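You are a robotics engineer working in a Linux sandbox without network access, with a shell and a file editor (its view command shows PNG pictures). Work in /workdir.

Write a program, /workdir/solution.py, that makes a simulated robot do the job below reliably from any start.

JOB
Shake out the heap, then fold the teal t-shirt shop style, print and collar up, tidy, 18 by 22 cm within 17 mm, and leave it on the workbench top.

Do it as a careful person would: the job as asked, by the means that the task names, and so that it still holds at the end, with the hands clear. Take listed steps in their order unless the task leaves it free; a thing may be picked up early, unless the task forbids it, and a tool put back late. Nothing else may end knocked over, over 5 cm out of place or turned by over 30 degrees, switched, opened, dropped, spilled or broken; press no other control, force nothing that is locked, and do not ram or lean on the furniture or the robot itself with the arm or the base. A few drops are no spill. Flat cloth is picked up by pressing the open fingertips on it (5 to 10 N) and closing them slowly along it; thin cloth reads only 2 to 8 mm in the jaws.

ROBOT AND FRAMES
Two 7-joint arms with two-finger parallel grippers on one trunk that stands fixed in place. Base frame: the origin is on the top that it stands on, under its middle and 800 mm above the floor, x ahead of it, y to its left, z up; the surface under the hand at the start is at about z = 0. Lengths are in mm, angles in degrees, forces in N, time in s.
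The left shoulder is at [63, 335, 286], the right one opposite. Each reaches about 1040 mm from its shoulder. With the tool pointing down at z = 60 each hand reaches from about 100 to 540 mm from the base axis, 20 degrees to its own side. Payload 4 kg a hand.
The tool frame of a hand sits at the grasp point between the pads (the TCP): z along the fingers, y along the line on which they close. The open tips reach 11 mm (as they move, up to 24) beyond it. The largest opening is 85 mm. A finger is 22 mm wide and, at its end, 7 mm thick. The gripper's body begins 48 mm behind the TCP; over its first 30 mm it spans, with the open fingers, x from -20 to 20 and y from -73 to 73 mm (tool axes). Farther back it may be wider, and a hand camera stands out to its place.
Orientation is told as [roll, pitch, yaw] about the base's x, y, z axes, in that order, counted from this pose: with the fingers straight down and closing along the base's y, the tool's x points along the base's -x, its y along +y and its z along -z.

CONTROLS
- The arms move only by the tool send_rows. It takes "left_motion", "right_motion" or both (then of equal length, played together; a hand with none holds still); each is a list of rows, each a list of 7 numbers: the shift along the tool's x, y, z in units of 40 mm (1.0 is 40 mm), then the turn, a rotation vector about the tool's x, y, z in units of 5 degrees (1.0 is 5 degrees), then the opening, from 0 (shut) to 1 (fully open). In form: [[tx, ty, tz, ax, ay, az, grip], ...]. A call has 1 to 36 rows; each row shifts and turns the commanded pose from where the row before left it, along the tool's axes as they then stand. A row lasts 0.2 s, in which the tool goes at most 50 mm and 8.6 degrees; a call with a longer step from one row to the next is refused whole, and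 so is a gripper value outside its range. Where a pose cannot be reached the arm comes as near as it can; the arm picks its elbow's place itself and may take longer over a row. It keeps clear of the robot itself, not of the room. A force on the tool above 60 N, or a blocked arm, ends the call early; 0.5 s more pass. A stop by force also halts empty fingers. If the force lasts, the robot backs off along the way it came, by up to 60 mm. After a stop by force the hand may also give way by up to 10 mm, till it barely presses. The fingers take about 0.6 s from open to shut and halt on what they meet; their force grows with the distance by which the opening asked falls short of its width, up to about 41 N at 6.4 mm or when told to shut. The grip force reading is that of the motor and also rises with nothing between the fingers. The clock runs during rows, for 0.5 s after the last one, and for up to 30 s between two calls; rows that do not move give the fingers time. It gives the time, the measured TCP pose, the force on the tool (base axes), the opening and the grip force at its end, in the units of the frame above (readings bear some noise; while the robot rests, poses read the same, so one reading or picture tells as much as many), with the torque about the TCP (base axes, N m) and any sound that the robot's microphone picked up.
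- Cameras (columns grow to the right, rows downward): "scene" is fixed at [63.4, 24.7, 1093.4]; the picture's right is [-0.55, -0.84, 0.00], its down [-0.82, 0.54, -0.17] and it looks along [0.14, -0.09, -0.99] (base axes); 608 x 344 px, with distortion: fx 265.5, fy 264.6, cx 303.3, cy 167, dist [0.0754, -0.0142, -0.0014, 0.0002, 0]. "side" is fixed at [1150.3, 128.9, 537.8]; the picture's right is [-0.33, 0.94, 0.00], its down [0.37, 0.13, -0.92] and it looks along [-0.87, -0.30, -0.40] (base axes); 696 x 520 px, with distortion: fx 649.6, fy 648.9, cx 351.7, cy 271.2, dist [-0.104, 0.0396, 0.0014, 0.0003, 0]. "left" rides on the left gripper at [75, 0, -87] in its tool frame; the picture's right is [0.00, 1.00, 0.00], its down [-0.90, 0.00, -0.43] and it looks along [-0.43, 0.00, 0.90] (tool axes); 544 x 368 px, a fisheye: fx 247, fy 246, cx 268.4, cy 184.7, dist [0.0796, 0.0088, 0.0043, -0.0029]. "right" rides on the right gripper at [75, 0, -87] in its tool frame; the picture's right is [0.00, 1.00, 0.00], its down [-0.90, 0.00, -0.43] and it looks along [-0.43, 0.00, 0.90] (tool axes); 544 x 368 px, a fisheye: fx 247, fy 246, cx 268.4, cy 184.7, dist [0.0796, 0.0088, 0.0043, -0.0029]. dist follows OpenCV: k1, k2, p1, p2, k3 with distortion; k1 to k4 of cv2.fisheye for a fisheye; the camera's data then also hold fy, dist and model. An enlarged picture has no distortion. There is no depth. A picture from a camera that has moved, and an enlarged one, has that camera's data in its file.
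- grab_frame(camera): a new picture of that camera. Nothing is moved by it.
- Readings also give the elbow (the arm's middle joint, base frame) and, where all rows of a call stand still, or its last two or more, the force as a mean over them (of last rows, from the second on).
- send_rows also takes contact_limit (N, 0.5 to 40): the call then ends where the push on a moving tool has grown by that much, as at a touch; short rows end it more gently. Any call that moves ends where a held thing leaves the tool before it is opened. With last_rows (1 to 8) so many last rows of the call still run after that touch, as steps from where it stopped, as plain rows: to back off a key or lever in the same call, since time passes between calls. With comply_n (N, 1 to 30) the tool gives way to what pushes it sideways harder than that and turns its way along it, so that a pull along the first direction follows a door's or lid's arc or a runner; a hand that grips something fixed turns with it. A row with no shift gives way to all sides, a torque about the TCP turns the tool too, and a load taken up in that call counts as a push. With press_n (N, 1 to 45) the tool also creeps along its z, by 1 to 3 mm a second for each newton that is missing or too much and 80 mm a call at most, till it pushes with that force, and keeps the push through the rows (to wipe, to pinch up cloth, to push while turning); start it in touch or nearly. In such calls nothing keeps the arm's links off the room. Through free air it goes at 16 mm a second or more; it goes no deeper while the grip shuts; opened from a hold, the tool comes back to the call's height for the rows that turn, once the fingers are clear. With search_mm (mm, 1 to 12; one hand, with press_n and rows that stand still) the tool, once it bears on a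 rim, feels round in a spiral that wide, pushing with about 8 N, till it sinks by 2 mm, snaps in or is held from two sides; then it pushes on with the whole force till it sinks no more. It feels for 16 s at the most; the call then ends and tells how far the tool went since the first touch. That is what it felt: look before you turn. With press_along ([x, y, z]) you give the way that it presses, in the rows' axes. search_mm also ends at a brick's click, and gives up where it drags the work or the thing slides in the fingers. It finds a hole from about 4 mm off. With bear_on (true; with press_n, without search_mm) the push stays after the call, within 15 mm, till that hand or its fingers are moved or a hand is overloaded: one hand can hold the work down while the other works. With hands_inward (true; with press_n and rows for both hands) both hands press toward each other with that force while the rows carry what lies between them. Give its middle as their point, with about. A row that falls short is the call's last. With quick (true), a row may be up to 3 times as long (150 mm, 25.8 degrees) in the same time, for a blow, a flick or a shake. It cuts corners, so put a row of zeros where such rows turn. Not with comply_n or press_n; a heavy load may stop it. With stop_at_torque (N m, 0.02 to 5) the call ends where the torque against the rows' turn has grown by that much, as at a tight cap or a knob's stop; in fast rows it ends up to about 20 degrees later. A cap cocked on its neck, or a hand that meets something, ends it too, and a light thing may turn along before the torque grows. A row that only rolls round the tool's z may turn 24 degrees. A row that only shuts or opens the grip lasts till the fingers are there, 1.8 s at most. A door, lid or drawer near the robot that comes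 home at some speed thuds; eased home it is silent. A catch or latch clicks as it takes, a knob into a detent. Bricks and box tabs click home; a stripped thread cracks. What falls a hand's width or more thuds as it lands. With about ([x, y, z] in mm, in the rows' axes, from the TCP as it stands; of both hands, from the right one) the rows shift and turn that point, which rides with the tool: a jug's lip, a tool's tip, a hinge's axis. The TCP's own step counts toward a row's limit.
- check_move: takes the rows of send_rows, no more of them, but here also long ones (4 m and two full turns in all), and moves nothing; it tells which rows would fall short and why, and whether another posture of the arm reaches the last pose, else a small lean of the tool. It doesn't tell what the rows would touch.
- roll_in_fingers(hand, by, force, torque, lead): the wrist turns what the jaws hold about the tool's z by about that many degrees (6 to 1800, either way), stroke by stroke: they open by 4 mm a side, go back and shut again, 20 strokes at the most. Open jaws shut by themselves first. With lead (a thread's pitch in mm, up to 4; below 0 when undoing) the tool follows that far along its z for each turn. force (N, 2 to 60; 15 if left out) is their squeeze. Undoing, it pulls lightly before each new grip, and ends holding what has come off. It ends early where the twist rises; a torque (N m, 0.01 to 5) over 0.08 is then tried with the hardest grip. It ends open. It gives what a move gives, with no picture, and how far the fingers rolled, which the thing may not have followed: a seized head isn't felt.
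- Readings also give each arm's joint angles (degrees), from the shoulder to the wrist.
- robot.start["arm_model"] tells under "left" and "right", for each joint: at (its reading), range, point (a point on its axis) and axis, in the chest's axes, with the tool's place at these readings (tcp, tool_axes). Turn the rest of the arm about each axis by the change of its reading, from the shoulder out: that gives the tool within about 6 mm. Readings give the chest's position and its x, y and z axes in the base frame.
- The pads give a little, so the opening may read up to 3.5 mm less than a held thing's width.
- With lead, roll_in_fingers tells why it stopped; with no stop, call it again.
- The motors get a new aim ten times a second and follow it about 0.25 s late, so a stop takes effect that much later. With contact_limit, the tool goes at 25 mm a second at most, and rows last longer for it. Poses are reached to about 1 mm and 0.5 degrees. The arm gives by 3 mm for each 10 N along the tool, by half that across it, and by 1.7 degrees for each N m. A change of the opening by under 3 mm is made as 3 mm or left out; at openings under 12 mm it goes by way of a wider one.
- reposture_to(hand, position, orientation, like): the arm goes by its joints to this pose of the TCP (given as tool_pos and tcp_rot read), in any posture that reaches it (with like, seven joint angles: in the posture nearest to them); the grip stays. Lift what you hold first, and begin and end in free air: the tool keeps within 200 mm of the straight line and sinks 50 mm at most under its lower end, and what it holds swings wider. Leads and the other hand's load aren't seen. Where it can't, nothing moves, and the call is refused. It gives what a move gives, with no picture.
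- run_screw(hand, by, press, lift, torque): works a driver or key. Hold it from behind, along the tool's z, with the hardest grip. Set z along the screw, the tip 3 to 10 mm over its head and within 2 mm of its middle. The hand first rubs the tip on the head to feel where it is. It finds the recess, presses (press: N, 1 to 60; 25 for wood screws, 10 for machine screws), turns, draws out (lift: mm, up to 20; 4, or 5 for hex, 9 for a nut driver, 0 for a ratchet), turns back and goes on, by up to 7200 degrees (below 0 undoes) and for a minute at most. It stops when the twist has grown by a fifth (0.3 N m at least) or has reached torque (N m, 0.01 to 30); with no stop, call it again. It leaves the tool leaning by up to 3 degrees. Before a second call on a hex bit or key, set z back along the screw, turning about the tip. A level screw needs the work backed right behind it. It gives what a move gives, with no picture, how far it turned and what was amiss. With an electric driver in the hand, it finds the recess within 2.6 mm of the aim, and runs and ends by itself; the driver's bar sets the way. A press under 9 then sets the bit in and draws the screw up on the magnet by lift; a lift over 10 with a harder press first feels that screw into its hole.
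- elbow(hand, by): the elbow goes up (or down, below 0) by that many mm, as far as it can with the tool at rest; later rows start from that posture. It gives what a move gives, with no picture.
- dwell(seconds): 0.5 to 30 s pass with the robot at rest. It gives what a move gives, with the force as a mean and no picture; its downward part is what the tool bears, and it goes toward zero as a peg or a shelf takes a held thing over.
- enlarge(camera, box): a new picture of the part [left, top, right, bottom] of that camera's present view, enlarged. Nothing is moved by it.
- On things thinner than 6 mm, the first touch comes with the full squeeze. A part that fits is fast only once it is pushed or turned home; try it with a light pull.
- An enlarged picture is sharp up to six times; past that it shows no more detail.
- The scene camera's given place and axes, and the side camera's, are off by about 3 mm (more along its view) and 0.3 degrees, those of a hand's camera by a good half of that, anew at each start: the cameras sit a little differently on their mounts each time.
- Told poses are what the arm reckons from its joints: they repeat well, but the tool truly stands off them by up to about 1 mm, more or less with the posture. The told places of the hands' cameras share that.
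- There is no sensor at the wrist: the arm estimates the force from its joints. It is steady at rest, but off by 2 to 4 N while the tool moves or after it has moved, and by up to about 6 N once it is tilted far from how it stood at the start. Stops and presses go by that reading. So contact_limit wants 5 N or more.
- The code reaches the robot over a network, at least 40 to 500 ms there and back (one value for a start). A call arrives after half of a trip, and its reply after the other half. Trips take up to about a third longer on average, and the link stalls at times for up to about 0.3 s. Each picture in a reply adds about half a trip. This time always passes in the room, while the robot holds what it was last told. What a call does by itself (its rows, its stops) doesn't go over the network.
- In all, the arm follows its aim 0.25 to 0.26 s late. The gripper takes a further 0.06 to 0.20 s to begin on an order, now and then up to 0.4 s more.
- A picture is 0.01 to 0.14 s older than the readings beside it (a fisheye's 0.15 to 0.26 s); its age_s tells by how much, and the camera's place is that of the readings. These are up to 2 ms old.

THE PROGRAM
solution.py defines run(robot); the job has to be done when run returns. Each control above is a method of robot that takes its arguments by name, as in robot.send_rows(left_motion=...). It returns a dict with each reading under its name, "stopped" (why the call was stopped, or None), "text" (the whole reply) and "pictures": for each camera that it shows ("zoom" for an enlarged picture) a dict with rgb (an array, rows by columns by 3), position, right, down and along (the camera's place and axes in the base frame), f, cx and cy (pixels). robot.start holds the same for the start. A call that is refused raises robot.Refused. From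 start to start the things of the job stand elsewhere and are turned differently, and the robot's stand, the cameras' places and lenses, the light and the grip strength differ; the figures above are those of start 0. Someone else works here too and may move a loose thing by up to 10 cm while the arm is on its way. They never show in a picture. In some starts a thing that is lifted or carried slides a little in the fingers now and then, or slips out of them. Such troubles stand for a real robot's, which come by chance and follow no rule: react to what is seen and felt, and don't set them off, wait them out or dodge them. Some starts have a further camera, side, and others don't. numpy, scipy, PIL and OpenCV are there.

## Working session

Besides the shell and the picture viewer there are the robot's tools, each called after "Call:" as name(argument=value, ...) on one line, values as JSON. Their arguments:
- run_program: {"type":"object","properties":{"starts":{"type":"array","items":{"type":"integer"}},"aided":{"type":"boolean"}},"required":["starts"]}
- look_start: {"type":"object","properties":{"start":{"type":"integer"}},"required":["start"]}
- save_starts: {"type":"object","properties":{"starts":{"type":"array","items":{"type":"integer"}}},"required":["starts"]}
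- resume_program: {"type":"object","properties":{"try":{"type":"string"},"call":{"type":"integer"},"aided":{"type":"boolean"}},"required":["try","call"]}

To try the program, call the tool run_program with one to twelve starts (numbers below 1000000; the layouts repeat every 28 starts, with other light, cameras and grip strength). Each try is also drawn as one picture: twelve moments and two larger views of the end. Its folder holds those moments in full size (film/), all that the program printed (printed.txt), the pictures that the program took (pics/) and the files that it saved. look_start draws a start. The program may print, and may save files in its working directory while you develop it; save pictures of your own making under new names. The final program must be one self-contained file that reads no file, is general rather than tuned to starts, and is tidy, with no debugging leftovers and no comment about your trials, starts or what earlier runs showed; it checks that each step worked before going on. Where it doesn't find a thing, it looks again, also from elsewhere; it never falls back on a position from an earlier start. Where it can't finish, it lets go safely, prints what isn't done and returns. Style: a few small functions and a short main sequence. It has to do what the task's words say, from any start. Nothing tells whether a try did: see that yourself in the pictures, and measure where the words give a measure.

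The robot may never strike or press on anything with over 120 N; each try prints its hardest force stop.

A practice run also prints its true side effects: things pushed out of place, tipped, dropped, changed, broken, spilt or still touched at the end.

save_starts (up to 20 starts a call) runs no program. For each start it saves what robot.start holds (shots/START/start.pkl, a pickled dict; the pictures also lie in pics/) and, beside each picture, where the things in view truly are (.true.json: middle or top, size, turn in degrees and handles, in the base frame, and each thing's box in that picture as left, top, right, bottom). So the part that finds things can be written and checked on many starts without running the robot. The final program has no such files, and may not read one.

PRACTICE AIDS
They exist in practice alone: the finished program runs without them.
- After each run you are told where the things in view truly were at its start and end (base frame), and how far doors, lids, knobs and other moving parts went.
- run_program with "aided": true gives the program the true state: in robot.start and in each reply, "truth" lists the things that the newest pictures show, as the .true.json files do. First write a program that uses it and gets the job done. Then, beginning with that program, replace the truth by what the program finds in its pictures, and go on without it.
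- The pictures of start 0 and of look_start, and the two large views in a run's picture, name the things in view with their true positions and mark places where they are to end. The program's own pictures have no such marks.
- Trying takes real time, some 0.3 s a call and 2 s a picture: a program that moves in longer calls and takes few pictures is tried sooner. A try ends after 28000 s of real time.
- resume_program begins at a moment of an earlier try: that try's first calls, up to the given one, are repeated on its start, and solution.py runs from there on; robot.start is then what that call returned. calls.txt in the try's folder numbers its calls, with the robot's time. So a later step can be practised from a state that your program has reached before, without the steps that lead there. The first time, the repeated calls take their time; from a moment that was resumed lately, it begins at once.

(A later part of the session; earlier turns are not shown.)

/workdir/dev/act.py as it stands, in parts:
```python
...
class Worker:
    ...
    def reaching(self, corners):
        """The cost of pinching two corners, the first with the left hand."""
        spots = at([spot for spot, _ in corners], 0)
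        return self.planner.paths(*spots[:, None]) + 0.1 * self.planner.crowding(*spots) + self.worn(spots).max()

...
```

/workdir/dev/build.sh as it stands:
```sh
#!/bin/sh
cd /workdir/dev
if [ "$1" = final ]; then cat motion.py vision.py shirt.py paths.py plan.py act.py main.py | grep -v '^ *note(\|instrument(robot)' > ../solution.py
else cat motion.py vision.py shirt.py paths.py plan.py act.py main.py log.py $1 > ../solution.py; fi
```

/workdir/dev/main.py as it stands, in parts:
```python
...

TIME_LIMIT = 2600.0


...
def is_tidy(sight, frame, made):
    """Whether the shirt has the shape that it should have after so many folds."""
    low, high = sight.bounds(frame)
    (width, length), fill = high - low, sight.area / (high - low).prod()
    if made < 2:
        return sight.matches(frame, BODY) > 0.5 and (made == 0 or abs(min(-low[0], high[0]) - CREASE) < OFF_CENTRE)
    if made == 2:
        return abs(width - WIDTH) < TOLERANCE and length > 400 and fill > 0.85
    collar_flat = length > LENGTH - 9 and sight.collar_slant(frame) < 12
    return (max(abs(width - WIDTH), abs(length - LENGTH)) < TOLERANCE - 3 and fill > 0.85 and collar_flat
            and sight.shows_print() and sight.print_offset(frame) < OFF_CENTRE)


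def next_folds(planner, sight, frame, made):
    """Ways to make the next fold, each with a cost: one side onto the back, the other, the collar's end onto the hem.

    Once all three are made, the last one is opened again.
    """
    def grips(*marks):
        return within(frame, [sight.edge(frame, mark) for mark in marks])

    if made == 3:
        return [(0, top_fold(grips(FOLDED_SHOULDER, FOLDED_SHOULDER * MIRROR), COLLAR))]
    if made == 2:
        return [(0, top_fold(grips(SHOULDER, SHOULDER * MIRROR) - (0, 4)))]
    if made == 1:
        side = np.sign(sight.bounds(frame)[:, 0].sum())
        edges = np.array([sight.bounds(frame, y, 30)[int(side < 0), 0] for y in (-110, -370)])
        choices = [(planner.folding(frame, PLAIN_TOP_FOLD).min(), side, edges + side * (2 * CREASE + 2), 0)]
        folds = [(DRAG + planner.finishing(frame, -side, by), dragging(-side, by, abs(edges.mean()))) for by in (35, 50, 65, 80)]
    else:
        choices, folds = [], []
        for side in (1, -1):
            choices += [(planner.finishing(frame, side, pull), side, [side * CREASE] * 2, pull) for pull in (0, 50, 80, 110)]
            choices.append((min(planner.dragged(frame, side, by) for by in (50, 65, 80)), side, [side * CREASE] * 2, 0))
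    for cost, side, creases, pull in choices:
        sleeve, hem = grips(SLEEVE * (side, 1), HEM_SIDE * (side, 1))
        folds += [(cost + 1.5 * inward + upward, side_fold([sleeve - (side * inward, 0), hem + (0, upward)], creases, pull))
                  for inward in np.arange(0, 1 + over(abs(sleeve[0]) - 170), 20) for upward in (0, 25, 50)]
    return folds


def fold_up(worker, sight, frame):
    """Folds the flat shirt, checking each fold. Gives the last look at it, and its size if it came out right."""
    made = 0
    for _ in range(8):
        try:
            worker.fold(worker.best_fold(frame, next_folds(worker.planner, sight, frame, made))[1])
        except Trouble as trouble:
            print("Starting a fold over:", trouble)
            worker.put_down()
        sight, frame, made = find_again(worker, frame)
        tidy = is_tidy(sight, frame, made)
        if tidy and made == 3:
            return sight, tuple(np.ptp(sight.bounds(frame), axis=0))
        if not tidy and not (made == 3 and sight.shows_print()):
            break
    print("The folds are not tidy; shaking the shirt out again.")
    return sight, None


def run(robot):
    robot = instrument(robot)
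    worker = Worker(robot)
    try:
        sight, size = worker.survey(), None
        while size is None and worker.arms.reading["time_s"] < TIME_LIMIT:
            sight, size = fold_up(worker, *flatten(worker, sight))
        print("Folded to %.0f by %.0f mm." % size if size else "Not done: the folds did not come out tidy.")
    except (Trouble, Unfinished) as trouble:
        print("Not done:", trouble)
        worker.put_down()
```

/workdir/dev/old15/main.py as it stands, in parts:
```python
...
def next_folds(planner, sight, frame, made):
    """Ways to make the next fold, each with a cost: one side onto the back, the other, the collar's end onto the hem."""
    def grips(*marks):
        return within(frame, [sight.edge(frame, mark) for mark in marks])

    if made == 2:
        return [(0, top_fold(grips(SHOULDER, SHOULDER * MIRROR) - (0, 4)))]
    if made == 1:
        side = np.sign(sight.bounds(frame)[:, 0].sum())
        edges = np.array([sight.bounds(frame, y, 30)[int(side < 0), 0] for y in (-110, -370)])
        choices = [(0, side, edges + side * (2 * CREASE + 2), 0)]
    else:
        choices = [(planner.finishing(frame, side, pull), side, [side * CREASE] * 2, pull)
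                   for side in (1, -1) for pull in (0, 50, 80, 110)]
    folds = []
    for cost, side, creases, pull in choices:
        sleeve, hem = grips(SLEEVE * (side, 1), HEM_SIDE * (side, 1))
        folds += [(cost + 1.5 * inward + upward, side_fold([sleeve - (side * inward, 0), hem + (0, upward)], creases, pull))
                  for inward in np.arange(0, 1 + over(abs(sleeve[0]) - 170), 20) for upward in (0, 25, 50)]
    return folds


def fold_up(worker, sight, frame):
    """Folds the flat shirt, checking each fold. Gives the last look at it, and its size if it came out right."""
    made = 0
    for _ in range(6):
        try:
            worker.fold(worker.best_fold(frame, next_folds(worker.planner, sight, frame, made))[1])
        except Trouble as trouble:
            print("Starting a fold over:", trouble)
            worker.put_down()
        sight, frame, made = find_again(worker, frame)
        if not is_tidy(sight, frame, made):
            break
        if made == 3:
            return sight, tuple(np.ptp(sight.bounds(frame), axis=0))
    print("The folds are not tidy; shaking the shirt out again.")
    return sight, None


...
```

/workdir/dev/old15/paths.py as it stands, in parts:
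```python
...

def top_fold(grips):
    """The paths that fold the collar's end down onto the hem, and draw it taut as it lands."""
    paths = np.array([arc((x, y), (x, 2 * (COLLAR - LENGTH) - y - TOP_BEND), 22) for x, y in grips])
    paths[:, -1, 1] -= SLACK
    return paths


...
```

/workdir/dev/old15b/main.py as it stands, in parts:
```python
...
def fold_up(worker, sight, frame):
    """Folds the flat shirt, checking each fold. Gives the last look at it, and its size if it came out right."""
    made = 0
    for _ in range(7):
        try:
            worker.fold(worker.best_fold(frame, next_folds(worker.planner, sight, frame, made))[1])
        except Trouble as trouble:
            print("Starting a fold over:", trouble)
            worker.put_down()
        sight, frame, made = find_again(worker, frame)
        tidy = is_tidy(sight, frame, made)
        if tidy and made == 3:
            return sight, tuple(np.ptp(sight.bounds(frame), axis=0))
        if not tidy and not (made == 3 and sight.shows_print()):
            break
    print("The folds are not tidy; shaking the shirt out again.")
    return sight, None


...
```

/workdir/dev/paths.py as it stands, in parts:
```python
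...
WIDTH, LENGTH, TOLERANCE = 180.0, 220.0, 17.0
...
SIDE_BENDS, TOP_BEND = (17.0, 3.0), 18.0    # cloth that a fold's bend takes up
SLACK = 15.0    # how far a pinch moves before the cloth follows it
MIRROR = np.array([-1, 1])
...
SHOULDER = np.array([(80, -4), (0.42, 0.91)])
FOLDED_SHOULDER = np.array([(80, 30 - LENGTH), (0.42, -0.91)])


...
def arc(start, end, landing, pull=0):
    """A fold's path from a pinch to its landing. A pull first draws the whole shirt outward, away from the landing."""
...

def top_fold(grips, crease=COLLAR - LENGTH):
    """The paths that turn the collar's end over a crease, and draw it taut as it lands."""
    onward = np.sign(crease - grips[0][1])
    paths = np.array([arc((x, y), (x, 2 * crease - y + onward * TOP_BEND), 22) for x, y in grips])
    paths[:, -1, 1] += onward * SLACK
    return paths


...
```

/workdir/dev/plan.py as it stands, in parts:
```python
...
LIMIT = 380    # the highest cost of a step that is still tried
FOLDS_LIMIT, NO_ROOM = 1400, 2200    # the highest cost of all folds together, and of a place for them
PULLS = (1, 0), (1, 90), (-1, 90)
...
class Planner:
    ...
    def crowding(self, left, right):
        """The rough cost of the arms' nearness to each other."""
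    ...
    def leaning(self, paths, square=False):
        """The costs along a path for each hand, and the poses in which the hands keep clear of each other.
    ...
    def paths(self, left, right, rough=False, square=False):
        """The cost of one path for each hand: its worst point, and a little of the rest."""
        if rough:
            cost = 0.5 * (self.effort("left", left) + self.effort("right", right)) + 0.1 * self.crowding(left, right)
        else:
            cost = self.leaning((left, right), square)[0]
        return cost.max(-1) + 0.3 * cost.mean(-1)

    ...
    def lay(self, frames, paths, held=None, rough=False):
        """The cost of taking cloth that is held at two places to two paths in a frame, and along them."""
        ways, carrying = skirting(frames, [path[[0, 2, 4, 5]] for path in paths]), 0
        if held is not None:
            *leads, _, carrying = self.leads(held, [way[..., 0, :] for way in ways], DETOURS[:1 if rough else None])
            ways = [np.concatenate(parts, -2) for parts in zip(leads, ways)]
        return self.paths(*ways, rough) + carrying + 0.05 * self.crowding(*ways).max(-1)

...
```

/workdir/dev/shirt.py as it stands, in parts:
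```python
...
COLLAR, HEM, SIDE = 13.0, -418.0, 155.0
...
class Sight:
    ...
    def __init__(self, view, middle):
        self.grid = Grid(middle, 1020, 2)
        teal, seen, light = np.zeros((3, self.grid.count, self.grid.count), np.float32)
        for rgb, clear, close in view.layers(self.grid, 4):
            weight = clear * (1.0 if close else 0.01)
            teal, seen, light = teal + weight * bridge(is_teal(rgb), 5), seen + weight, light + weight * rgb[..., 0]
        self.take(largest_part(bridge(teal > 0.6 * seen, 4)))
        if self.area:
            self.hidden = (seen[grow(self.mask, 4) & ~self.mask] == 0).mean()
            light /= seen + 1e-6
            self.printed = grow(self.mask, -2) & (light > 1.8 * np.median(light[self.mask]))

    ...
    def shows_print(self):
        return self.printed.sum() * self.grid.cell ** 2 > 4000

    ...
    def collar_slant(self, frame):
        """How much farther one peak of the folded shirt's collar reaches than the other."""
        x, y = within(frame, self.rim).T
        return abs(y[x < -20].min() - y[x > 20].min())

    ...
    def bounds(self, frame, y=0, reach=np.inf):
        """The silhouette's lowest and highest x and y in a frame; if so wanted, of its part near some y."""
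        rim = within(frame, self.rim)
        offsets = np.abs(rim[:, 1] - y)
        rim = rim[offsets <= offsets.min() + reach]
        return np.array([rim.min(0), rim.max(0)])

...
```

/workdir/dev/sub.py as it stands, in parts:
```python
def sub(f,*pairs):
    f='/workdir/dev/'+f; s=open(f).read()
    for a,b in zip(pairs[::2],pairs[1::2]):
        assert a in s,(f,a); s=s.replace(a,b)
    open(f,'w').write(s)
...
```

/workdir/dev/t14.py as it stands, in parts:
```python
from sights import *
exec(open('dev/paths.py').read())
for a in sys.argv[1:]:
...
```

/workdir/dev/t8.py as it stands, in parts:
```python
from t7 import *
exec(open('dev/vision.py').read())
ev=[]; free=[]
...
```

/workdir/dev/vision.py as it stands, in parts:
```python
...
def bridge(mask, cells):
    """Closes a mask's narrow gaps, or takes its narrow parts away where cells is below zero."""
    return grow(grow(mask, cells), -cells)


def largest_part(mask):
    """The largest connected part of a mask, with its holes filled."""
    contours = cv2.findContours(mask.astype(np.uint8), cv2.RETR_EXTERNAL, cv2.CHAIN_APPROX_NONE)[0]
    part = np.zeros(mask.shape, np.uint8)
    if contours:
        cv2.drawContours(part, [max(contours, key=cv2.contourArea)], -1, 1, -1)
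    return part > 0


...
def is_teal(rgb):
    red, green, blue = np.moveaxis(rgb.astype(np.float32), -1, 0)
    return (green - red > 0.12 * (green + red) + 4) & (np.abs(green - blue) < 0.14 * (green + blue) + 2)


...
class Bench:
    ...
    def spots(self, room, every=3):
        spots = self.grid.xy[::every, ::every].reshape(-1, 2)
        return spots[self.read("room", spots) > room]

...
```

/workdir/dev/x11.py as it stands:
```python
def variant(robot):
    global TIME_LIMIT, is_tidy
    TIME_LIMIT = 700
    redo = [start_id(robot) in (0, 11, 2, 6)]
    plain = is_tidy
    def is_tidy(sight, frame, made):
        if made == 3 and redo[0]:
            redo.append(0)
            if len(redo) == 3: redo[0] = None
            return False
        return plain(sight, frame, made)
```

```bash
cd /workdir && cat dev/sub.py && cat dev/t43.py && python3 - <<'E'
import sys; sys.path.insert(0,'dev')
from sub import *
# per-view hole filling
sub('vision.py','''def largest_part(mask):
    """The largest connected part of a mask, with its holes filled."""
    contours = cv2.findContours(mask.astype(np.uint8), cv2.RETR_EXTERNAL, cv2.CHAIN_APPROX_NONE)[0]
    part = np.zeros(mask.shape, np.uint8)
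    if contours:
        cv2.drawContours(part, [max(contours, key=cv2.contourArea)], -1, 1, -1)
    return part > 0
''','''def largest_part(mask, count=1):
    """The largest connected part of a mask, or some of the largest, with the holes filled."""
    contours = cv2.findContours(mask.astype(np.uint8), cv2.RETR_EXTERNAL, cv2.CHAIN_APPROX_NONE)[0]
    return cv2.drawContours(np.zeros(mask.shape, np.uint8), sorted(contours, key=cv2.contourArea)[-count:], -1, 1, -1) > 0
''')
sub('shirt.py','''            teal, seen, light = teal + weight * bridge(is_teal(rgb), 5), seen + weight, light + weight * rgb[..., 0]
''','''            cloth = largest_part(bridge(is_teal(rgb), 5), 4)
            teal, seen, light = teal + weight * cloth, seen + weight, light + weight * rgb[..., 0]
''')
sub('paths.py','''FOLDED_SHOULDER = np.array([(80, 30 - LENGTH), (0.42, -0.91)])
''','','''def top_fold(grips, crease=COLLAR - LENGTH):
    """The paths that turn the collar's end over a crease, and draw it taut as it lands."""
    onward = np.sign(crease - grips[0][1])
    paths = np.array([arc((x, y), (x, 2 * crease - y + onward * TOP_BEND), 22) for x, y in grips])
    paths[:, -1, 1] += onward * SLACK
''','''def top_fold(grips):
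    """The paths that turn the collar's end over onto the hem, and draw it taut as it lands."""
    paths = np.array([arc((x, y), (x, 2 * (COLLAR - LENGTH) - y - TOP_BEND), 22) for x, y in grips])
    paths[:, -1, 1] -= SLACK
''')
sub('plan.py','FOLDS_LIMIT, NO_ROOM = 1400, 2200','FOLDS_LIMIT, NO_ROOM = 1500, 2700',
'''            cost = self.leaning((left, right), square)[0]
''','''            cost = self.leaning((left, right), square)[0] + 0.05 * self.crowding(left, right)
''','return self.paths(*ways, rough) + carrying + 0.05 * self.crowding(*ways).max(-1)','return self.paths(*ways, rough) + carrying')
sub('act.py','self.planner.paths(*spots[:, None]) + 0.1 * self.planner.crowding(*spots)','self.planner.paths(*spots[:, None]) + 0.05 * self.planner.crowding(*spots)')
sub('main.py','''    collar_flat = length > LENGTH - 9 and sight.collar_slant(frame) < 12
''','''    collar_flat = sight.collar_slant(frame) < min(12, length - (LENGTH - TOLERANCE))
''','''    """Ways to make the next fold, each with a cost: one side onto the back, the other, the collar's end onto the hem.

    Once all three are made, the last one is opened again.
    """
''','''    """Ways to make the next fold, each with a cost: one side onto the back, the other, the collar's end onto the hem."""
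''','''    if made == 3:
        return [(0, top_fold(grips(FOLDED_SHOULDER, FOLDED_SHOULDER * MIRROR), COLLAR))]
''','','''        tidy = is_tidy(sight, frame, made)
        if tidy and made == 3:
            return sight, tuple(np.ptp(sight.bounds(frame), axis=0))
        if not tidy and not (made == 3 and sight.shows_print()):
            break
    print("The folds are not tidy; shaking the shirt out again.")
''','''        if not is_tidy(sight, frame, made):
            break
        if made == 3:
            return sight, tuple(np.ptp(sight.bounds(frame), axis=0))
    print("The folds did not come out tidy.")
''')
E
python3 dev/t39.py 016; python3 dev/t43.py 016_start64:8
```

```text
def sub(f,*pairs):
    f='/workdir/dev/'+f; s=open(f).read()
    for a,b in zip(pairs[::2],pairs[1::2]):
        assert a in s,(f,a); s=s.replace(a,b)
    open(f,'w').write(s)
def cut(f,a,b,new):
    f='/workdir/dev/'+f; s=open(f).read(); i=s.index(a); j=s.index(b,i) if b else len(s); open(f,'w').write(s[:i]+new+s[j:])
# replan the step after some sights of real runs: RUN:sight index ...
from t34 import *
exec(open('/workdir/dev/main.py').read())
import t34
def note(t,*a):
    if t.startswith(('option','fold cost','chosen')): print('   ',t[:130])
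t34.note=note
def state(run,i):
    fs=sorted(glob.glob(f'/workdir/runs/{run}/sight*.pkl')); i%=len(fs); text,pictures,mid,frame,truth,n=pickle.load(open(fs[i],'rb')); v=View([],None); v.pictures=pictures
    W=replay(run,3); W.planner.fold_places(); sites=W.planner.sites
    W=replay(run,3+len({pickle.load(open(f,'rb'))[5] for f in fs[:i+1]})-1); W.planner.sites=sites
    return W,Sight(v,mid),frame
if __name__=='__main__':
    ims=[]; np.set_printoptions(precision=0,suppress=True)
    for a in sys.argv[1:]:
        run,i=a.split(':'); W,s,f=state(run,int(i)); got=[]; print(a)
        W.lay=lambda c,p,fr,st=False: got.append(fr); W.shake_out=lambda *a:None
        r='ready' if lies_ready(W,s,f) else open_further(W,s,f,[]); print('  ->',r,got); ims+=show(W,[f]+got)
    montage(ims,'/workdir/v/a.png',4,425)
start101 162 [185. 218.] fill 0.90 slant 1 off 1 print 7576 [  -2. -196.] 2.0 top 45.0  True
start56 110 [182. 220.] fill 0.92 slant 2 off 4 print 6796 [  -6. -195.] 2.0 top 41.0 False
start56 261 [180. 223.] fill 0.92 slant 7 off 5 print 6968 [   0. -200.] 2.0 top 39.0  True
start58 114 [183. 209.] fill 0.90 slant 3 off 10 print 6608 [  -6. -189.] 9.0 top 38.0 False
start58 125 [183. 209.] fill 0.90 slant 1 off 12 print 6648 [  -8. -188.] 9.0 top 38.0 False
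start58 136 [183. 208.] fill 0.91 slant 1 off 11 print 6664 [  -7. -187.] 9.0 top 38.0 False
start58 147 [183. 207.] fill 0.91 slant 1 off 10 print 6588 [  -8. -187.] 9.0 top 38.0 False
start62 250 [184. 202.] fill 0.87 slant 2 off 5 print 5292 [  -2. -189.] 4.0 top 44.0 False
start64 180 [182. 224.] fill 0.92 slant 1 off 9 print 7308 [ -14. -203.] 2.0 top 38.0  True
start65 151 [188. 227.] fill 0.88 slant 5 off 8 print 8184 [  -3. -207.] 2.0 top 37.0  True
start67 110 [184. 225.] fill 0.92 slant 3 off 16 print 6792 [   8. -206.] 2.0 top 37.0 False
start67 281 [178. 225.] fill 0.93 slant 3 off 1 print 7248 [  -8. -206.] 2.0 top 36.0  True
start77 149 [184. 205.] fill 0.91 slant 11 off 0 print 7552 [ -13. -168.] 36.0 top 52.0 False
start81 129 [185. 211.] fill 0.88 slant 7 off 11 print 7348 [   0. -196.] 5.0 top 45.0  True
start82 134 [180. 211.] fill 0.93 slant 1 off 3 print 7332 [   7. -190.] 4.0 top 42.0 False
start82 172 [187. 237.] fill 0.84 slant 22 off 15 print 5524 [  11. -212.] 6.0 top 42.0 False
start82 218 [188. 232.] fill 0.84 slant 20 off 19 print 5528 [  -1. -207.] 10.0 top 46.0 False
016_start64:8
  -> tip []
```

```bash
cd /workdir && python3 - <<'E'
import sys; sys.path.insert(0,'dev')
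from sub import *
sub('main.py','TIME_LIMIT = 2600.0\n','LAST_ATTEMPT, TIME_LIMIT = 2000.0, 2600.0    # when the shirt is last shaken out anew, and when the work ends\n',
'while size is None and worker.arms.reading["time_s"] < TIME_LIMIT:','while size is None and worker.arms.reading["time_s"] < LAST_ATTEMPT:',
'for _ in range(8):','for _ in range(7):')
open('dev/x12.py','w').write('def variant(robot):\n    global TIME_LIMIT, LAST_ATTEMPT\n    LAST_ATTEMPT, TIME_LIMIT = 850, 1150\n')
E
sh dev/build.sh x12.py; (V=1 python3 dev/mock.py 6 17 4 > /tmp/m1.txt 2>&1 &  OUT=b V=1 python3 dev/mock.py 9 1 2 > /tmp/m2.txt 2>&1; wait); cut -c1-170 /tmp/m1.txt /tmp/m2.txt | grep -v ' grip ' | tail -120
```

```text
4: sim 175 cpu 64
NOTE #12 t=9.8 area 28740 share 0.18 print 0 folding - []
PLAN fold_places (array([[ 446., -306., -135.],        [ 440., -312., -135.], 14.1s
NOTE #12 t=9.8 sleeve hand 241 239 best place [ 446. -306. -135.] 190
PLAN strip (array([224., -30.]), array([ 464., -288., -142.])) 0.8s
NOTE #27 t=39.6 area 46036 share 0.28 print 0 folding - ['tip']
PLAN fold_places (array([[ 183.,    4.,   30.],        [ 190.,    8.,   30.], 4.4s
NOTE #27 t=39.6 chosen [ 152. -312.  120.] costs [156, 163, 450, 488]
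NOTE #46 t=70.0 area 110988 share 0.69 print 68 folding - ['ends']
PLAN fold_places (array([[ 183.,    4.,   30.],        [ 190.,    8.,   30.], 3.8s
NOTE #46 t=70.0 option 1 reach 0 lay 48 folding 209 goal [183.   4.  30.]
NOTE #46 t=70.0 option -1 reach 159 lay 57 folding 290 goal [ 464. -312. -135.]
NOTE #46 t=70.0 chosen [183.   4.  30.] costs [257]
NOTE #65 t=102.4 fold cost 193 own 46 via [[[-182, -115], [-182, -115], [-5, -115]], [[-131, -397], [-131, -397], [-42, -397]]]
NOTE #65 t=102.4 area 144128 share 1.00 print 72 folding - ready
NOTE #65 t=102.4 fold cost 193 own 46 via [[[-182, -115], [-182, -115], [-5, -115]], [[-131, -397], [-131, -397], [-42, -397]]]
NOTE #79 t=125.5 rect [341. 433.] made 1 bounds [[-93.0, -420.0], [248.0, 13.0]] fill 0.75 print 44 frame [180.   3.  31.] tidy True
NOTE #79 t=125.5 fold cost 153 own 0 via [[[182, -115], [182, -115], [-6, -115]], [[128, -397], [128, -397], [34, -397]]]
NOTE #93 t=147.8 rect [177. 432.] made 2 bounds [[-88.0, -419.0], [88.0, 13.0]] fill 0.97 print 0 frame [176.  -0.  31.] tidy True
NOTE #93 t=147.8 fold cost 64 own 64 via [[[68, -30], [68, -30], [68, -417]], [[-70, -32], [-70, -32], [-70, -415]]]
NOTE #109 t=174.7 rect [177. 221.] made 3 bounds [[-88.0, -208.0], [88.0, 13.0]] fill 0.98 print 11940 frame [ 285. -181.   31.] tidy True

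  9 tip ['l strain 20 j7 -31 z 310'] {'strain': 21, 'j7': 105, 'arm': 219, 'mast': 251, 'cam': 204, 'post': 251}
  lay [] {'strain': 0, 'j7': 135, 'arm': 190, 'mast': 212, 'cam': 190, 'post': 187}
  lay [] {'strain': 7, 'j7': 150, 'arm': 147, 'mast': 115, 'cam': 105, 'post': 115}
  side [] {'strain': 0, 'j7': 134, 'arm': 223, 'mast': 249, 'cam': 189, 'post': 218}
  drag [] {'strain': 0, 'j7': 111, 'arm': 230, 'mast': 276, 'cam': 118, 'post': 248}
  side [] {'strain': 1, 'j7': 111, 'arm': 123, 'mast': 131, 'cam': 97, 'post': 85}
  top [] {'strain': 6, 'j7': 111, 'arm': 161, 'mast': 178, 'cam': 84, 'post': 164}
Folded to 170 by 221 mm.

9: sim 202 cpu 73
NOTE #12 t=9.8 area 28864 share 0.18 print 0 folding - []
PLAN fold_places (array([[ 264., -218., -165.],        [ 257., -220., -165.], 22.0s
NOTE #12 t=9.8 sleeve hand 3009 1029 best place [ 264. -218. -165.] 942
PLAN strip (array([ 62., 798.]), array([ 344.,  312., -150.])) 0.7s
NOTE #29 t=39.6 area 46264 share 0.27 print 0 folding - ['tip']
PLAN fold_places (array([[ 264., -218., -165.],        [ 257., -220., -165.], 6.7s
NOTE #29 t=39.6 chosen [ 80. 432. 128.] costs [655, 703]
NOTE #48 t=71.2 area 110880 share 0.69 print 76 folding - ['ends']
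PLAN fold_places (array([[ 264., -218., -165.],        [ 257., -220., -165.], 6.5s
NOTE #48 t=71.2 option 1 reach 59 lay 109 folding 940 goal [ 264. -218. -165.]
NOTE #48 t=71.2 option -1 reach 2063 lay 374 folding 2309 goal [ 344.  168. -165.]
NOTE #48 t=71.2 chosen [ 264. -218. -165.] costs [1108]
NOTE #68 t=108.1 fold cost 756 own 87 via [[[-129, -400], [-129, -400], [-44, -400]], [[-181, -115], [-181, -115], [-6, -115]]]
NOTE #68 t=108.1 area 143892 share 1.00 print 104 folding - ready
NOTE #68 t=108.1 fold cost 756 own 87 via [[[-129, -400], [-129, -400], [-44, -400]], [[-181, -115], [-181, -115], [-6, -115]]]
NOTE #82 t=130.6 rect [333. 434.] made 1 bounds [[-85.0, -419.0], [248.0, 14.0]] fill 0.74 print 52 frame [ 272. -210.  196.] tidy True
NOTE #82 t=130.6 fold cost 515 own 16 via [[[-58, -378], [-68, -378], [-138, -378]], [[-58, -80], [-68, -80], [-138, -80]]]
NOTE #96 t=152.3 rect [334. 433.] made 1 bounds [[-85.0, -420.0], [248.0, 14.0]] fill 0.74 print 28 frame [ 336. -191.  196.] tidy True
NOTE #96 t=152.3 fold cost 196 own 86 via [[[129, -396], [129, -396], [49, -396]], [[202, -115], [202, -115], [-11, -115]]]
NOTE #112 t=177.4 rect [170. 433.] made 2 bounds [[-85.0, -420.0], [85.0, 13.0]] fill 0.96 print 0 frame [ 336. -193.  196.] tidy True
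NOTE #112 t=177.4 fold cost 73 own 73 via [[[-68, -32], [-68, -32], [-68, -415]], [[67, -31], [67, -31], [67, -416]]]
NOTE #127 t=202.2 rect [170. 221.] made 3 bounds [[-85.0, -208.0], [85.0, 13.0]] fill 0.98 print 11908 frame [277.  12. 196.] tidy True

  1 tip ['r strain 106 j7 47 z 414', 'r strain 28 j7 68 z 170'] {'strain': 109, 'j7': 149, 'arm': 285, 'mast': 306, 'cam': 212, 'post': 196}
  1 tip ['l strain 106 j7 -58 z 335', 'l strain 123 j7 -46 z 419'] {'strain': 128, 'j7': 74, 'arm': 168, 'mast': 201, 'cam': 169, 'post': 170}
  1 tip ['l strain 22 j7 0 z 540', 'l strain 33 j7 -65 z 282'] {'strain': 81, 'j7': 147, 'arm': 342, 'mast': 225, 'cam': 266, 'post': 212}
  1 tip ['l strain 22 j7 0 z 540', 'l strain 33 j7 -65 z 282'] {'strain': 81, 'j7': 147, 'arm': 342, 'mast': 225, 'cam': 266, 'post': 212}
  1 tip ['l strain 22 j7 0 z 540', 'l strain 33 j7 -65 z 282'] {'strain': 81, 'j7': 147, 'arm': 342, 'mast': 225, 'cam': 266, 'post': 212}
Not done: both hands reach no place with room to spread the shirt

1: sim 176 cpu 115
NOTE #12 t=9.8 area 28652 share 0.18 print 0 folding - []
PLAN fold_places (array([[ 216., -266.,  172.],        [ 208., -265.,  172.], 19.5s
NOTE #12 t=9.8 sleeve hand 6123 2895 best place [ 216. -266.  172.] 2142
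PLAN strip (array([ 224., -696.]), array([ 224., -696., -180.])) 0.7s
NOTE #31 t=44.8 area 46128 share 0.27 print 0 folding - ['tip']
PLAN fold_places (array([[ 216., -266.,  172.],        [ 216., -240., -180.], 7.1s
PLAN fold_places (array([[ 216., -266.,  172.],        [ 216., -240., -180.], 6.4s
NOTE #31 t=44.8 sleeve hand 6437 2558 best place [ 216. -266.  172.] 2052
PLAN strip (array([224., -30.]), array([ 224.,    0., -180.])) 0.7s
NOTE #50 t=80.0 area 45860 share 0.27 print 0 folding - ['tip']
PLAN fold_places (array([[ 216., -266.,  172.],        [ 216., -240., -180.], 7.7s
PLAN fold_places (array([[ 216., -266.,  172.],        [ 216., -240., -180.], 7.0s
NOTE #50 t=80.0 sleeve hand 6467 2507 best place [ 216. -266.  172.] 1987
PLAN strip (array([260., 618.]), array([ 224.,    0., -180.])) 0.7s
NOTE #67 t=111.0 area 45860 share 0.27 print 0 folding - ['tip']
PLAN fold_places (array([[ 216., -266.,  172.],        [ 208., -265.,  172.], 6.8s
PLAN fold_places (array([[ 216., -266.,  172.],        [ 208., -265.,  172.], 6.8s
NOTE #67 t=111.0 sleeve hand 6838 2769 best place [ 216. -266.  172.] 2120
PLAN strip (array([260., 618.]), array([ 224.,    0., -180.])) 0.7s
NOTE #84 t=142.0 area 45860 share 0.27 print 0 folding - ['tip']
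PLAN fold_places (array([[ 216., -266.,  172.],        [ 208., -265.,  172.], 8.2s
PLAN fold_places (array([[ 216., -266.,  172.],        [ 208., -265.,  172.], 6.4s
NOTE #84 t=142.0 sleeve hand 6836 2768 best place [ 216. -266.  172.] 2089
PLAN strip (array([260., 618.]), array([ 224.,    0., -180.])) 0.6s
NOTE #101 t=173.0 area 45860 share 0.27 print 0 folding - ['tip']

  2 tip [] {'strain': 2, 'j7': 147, 'arm': 241, 'mast': 164, 'cam': 165, 'post': 162}
  lay [] {'strain': 1, 'j7': 115, 'arm': 165, 'mast': 168, 'cam': 114, 'post': 101}
  lay ['l strain 24 j7 -76 z 266', 'l strain 35 j7 -61 z 224'] {'strain': 43, 'j7': 113, 'arm': 172, 'mast': 181, 'cam': 92, 'post': 178}
  side [] {'strain': 0, 'j7': 132, 'arm': 252, 'mast': 258, 'cam': 208, 'post': 275}
  side [] {'strain': 0, 'j7': 115, 'arm': 164, 'mast': 139, 'cam': 125, 'post': 112}
  top [] {'strain': 0, 'j7': 135, 'arm': 161, 'mast': 167, 'cam': 86, 'post': 167}
Folded to 171 by 221 mm.

2: sim 185 cpu 51
NOTE #18 t=14.7 area 27532 share 0.18 print 0 folding - []
PLAN fold_places (array([[ 217.,    3.,  158.],        [ 248.,    0.,  165.], 12.9s
NOTE #18 t=14.7 sleeve hand 183 144 best place [217.   3. 158.] 92
PLAN strip (array([584., 276.]), array([152., -72., 128.])) 0.5s
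NOTE #35 t=46.5 area 45824 share 0.27 print 0 folding - ['tip']
PLAN fold_places (array([[ 217.,    3.,  158.],        [ 248.,    0.,  165.], 3.5s
NOTE #35 t=46.5 chosen [224. 312.  45.] costs [101, 111, 390, 402]
NOTE #55 t=78.0 area 110960 share 0.69 print 100 folding - ['ends']
PLAN fold_places (array([[ 217.,    3.,  158.],        [ 248.,    0.,  165.], 2.5s
NOTE #55 t=78.0 option 1 reach 0 lay 44 folding 112 goal [193.   4. 150.]
NOTE #55 t=78.0 option -1 reach 116 lay 48 folding 148 goal [470. 330. -45.]
NOTE #55 t=78.0 chosen [193.   4. 150.] costs [157]
NOTE #74 t=111.0 fold cost 147 own 48 via [[[-130, -401], [-225, -401], [-123, -401]], [[-202, -114], [-297, -114], [-65, -114]]]
NOTE #74 t=111.0 area 144184 share 1.00 print 72 folding - ready
NOTE #74 t=111.0 fold cost 147 own 48 via [[[-130, -401], [-225, -401], [-123, -401]], [[-202, -114], [-297, -114], [-65, -114]]]
NOTE #88 t=134.1 rect [323. 434.] made 1 bounds [[-77.0, -420.0], [247.0, 15.0]] fill 0.74 print 44 frame [238. -38. 146.] tidy True
NOTE #88 t=134.1 fold cost 50 own 9 via [[[130, -404], [130, -404], [65, -404]], [[221, -116], [221, -116], [-13, -116]]]
NOTE #103 t=157.9 rect [172. 434.] made 2 bounds [[-86.0, -421.0], [86.0, 13.0]] fill 0.96 print 0 frame [229. -33. 146.] tidy True
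NOTE #103 t=157.9 fold cost 39 own 42 via [[[69, -37], [69, -37], [69, -410]], [[-68, -28], [-68, -28], [-68, -419]]]
NOTE #120 t=184.7 rect [171. 221.] made 3 bounds [[-85.0, -208.0], [85.0, 13.0]] fill 0.98 print 11920 frame [348. 143. 146.] tidy True
```

```bash
cd /workdir && head -c 3000 /tmp/m1.txt | cut -c1-150 | grep -v NOTE | head -30; grep -n 'Folded\|Not done' /tmp/m1.txt; mkdir -p dev/old17 && cp dev/{motion,vision,shirt,paths,plan,act,main}.py dev/old17/; grep -n "truth" solution.py | head
```

```text
  6 tip [] {'strain': 7, 'j7': 104, 'arm': 358, 'mast': 342, 'cam': 236, 'post': 262}
  lay [] {'strain': 0, 'j7': 131, 'arm': 190, 'mast': 212, 'cam': 190, 'post': 187}
  lay [] {'strain': 14, 'j7': 150, 'arm': 162, 'mast': 131, 'cam': 121, 'post': 121}
  side [] {'strain': 0, 'j7': 133, 'arm': 222, 'mast': 238, 'cam': 189, 'post': 199}
  drag [] {'strain': 0, 'j7': 129, 'arm': 234, 'mast': 287, 'cam': 119, 'post': 236}
  side [] {'strain': 1, 'j7': 115, 'arm': 126, 'mast': 127, 'cam': 99, 'post': 80}
  top [] {'strain': 0, 'j7': 113, 'arm': 137, 'mast': 178, 'cam': 93, 'post': 143}
Folded to 170 by 221 mm.

6: sim 200 cpu 70
PLAN fold_places (array([[ 303., -189., -158.],        [ 311., -186., -158.], 20.6s
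PLAN strip (array([152., 816.]), array([ 344.,  312., -158.])) 0.7s
PLAN fold_places (array([[ 264., -194., -165.],        [ 303., -189., -158.], 7.1s
PLAN fold_places (array([[ 264., -194., -165.],        [ 303., -189., -158.], 5.7s

  17 tip [] {'strain': 7, 'j7': 147, 'arm': 358, 'mast': 329, 'cam': 236, 'post': 262}
  lay [] {'strain': 0, 'j7': 131, 'arm': 180, 'mast': 198, 'cam': 182, 'post': 177}
  lay [] {'strain': 12, 'j7': 154, 'arm': 125, 'mast': 115, 'cam': 76, 'post': 114}
  side [] {'strain': 0, '
8:Folded to 170 by 221 mm.
41:Folded to 170 by 220 mm.
73:Folded to 177 by 221 mm.
1417:        s.r = robot; s.start = robot.start; s.Refused = robot.Refused; s.t0 = time.time(); s.n = 0; s.k = 0; s.truth = None; s.t = 0
1435:            for t in r.get('truth', []):
1436:                if 'shirt' in t['name']: s.truth = t
1445:        if LOG.truth:
1446:            t = LOG.truth; c = np.array(t['corners'])[:, :2]
1448:        pickle.dump((text, sight.view.pictures, sight.grid.origin + 510, frame, LOG.truth, LOG.n), open(f'sight{LOG.k:02d}.pkl', 'wb'))
1472:    c = [t for t in robot.start['truth'] if 'shirt' in t['name']][0]['centre'][:2]
```

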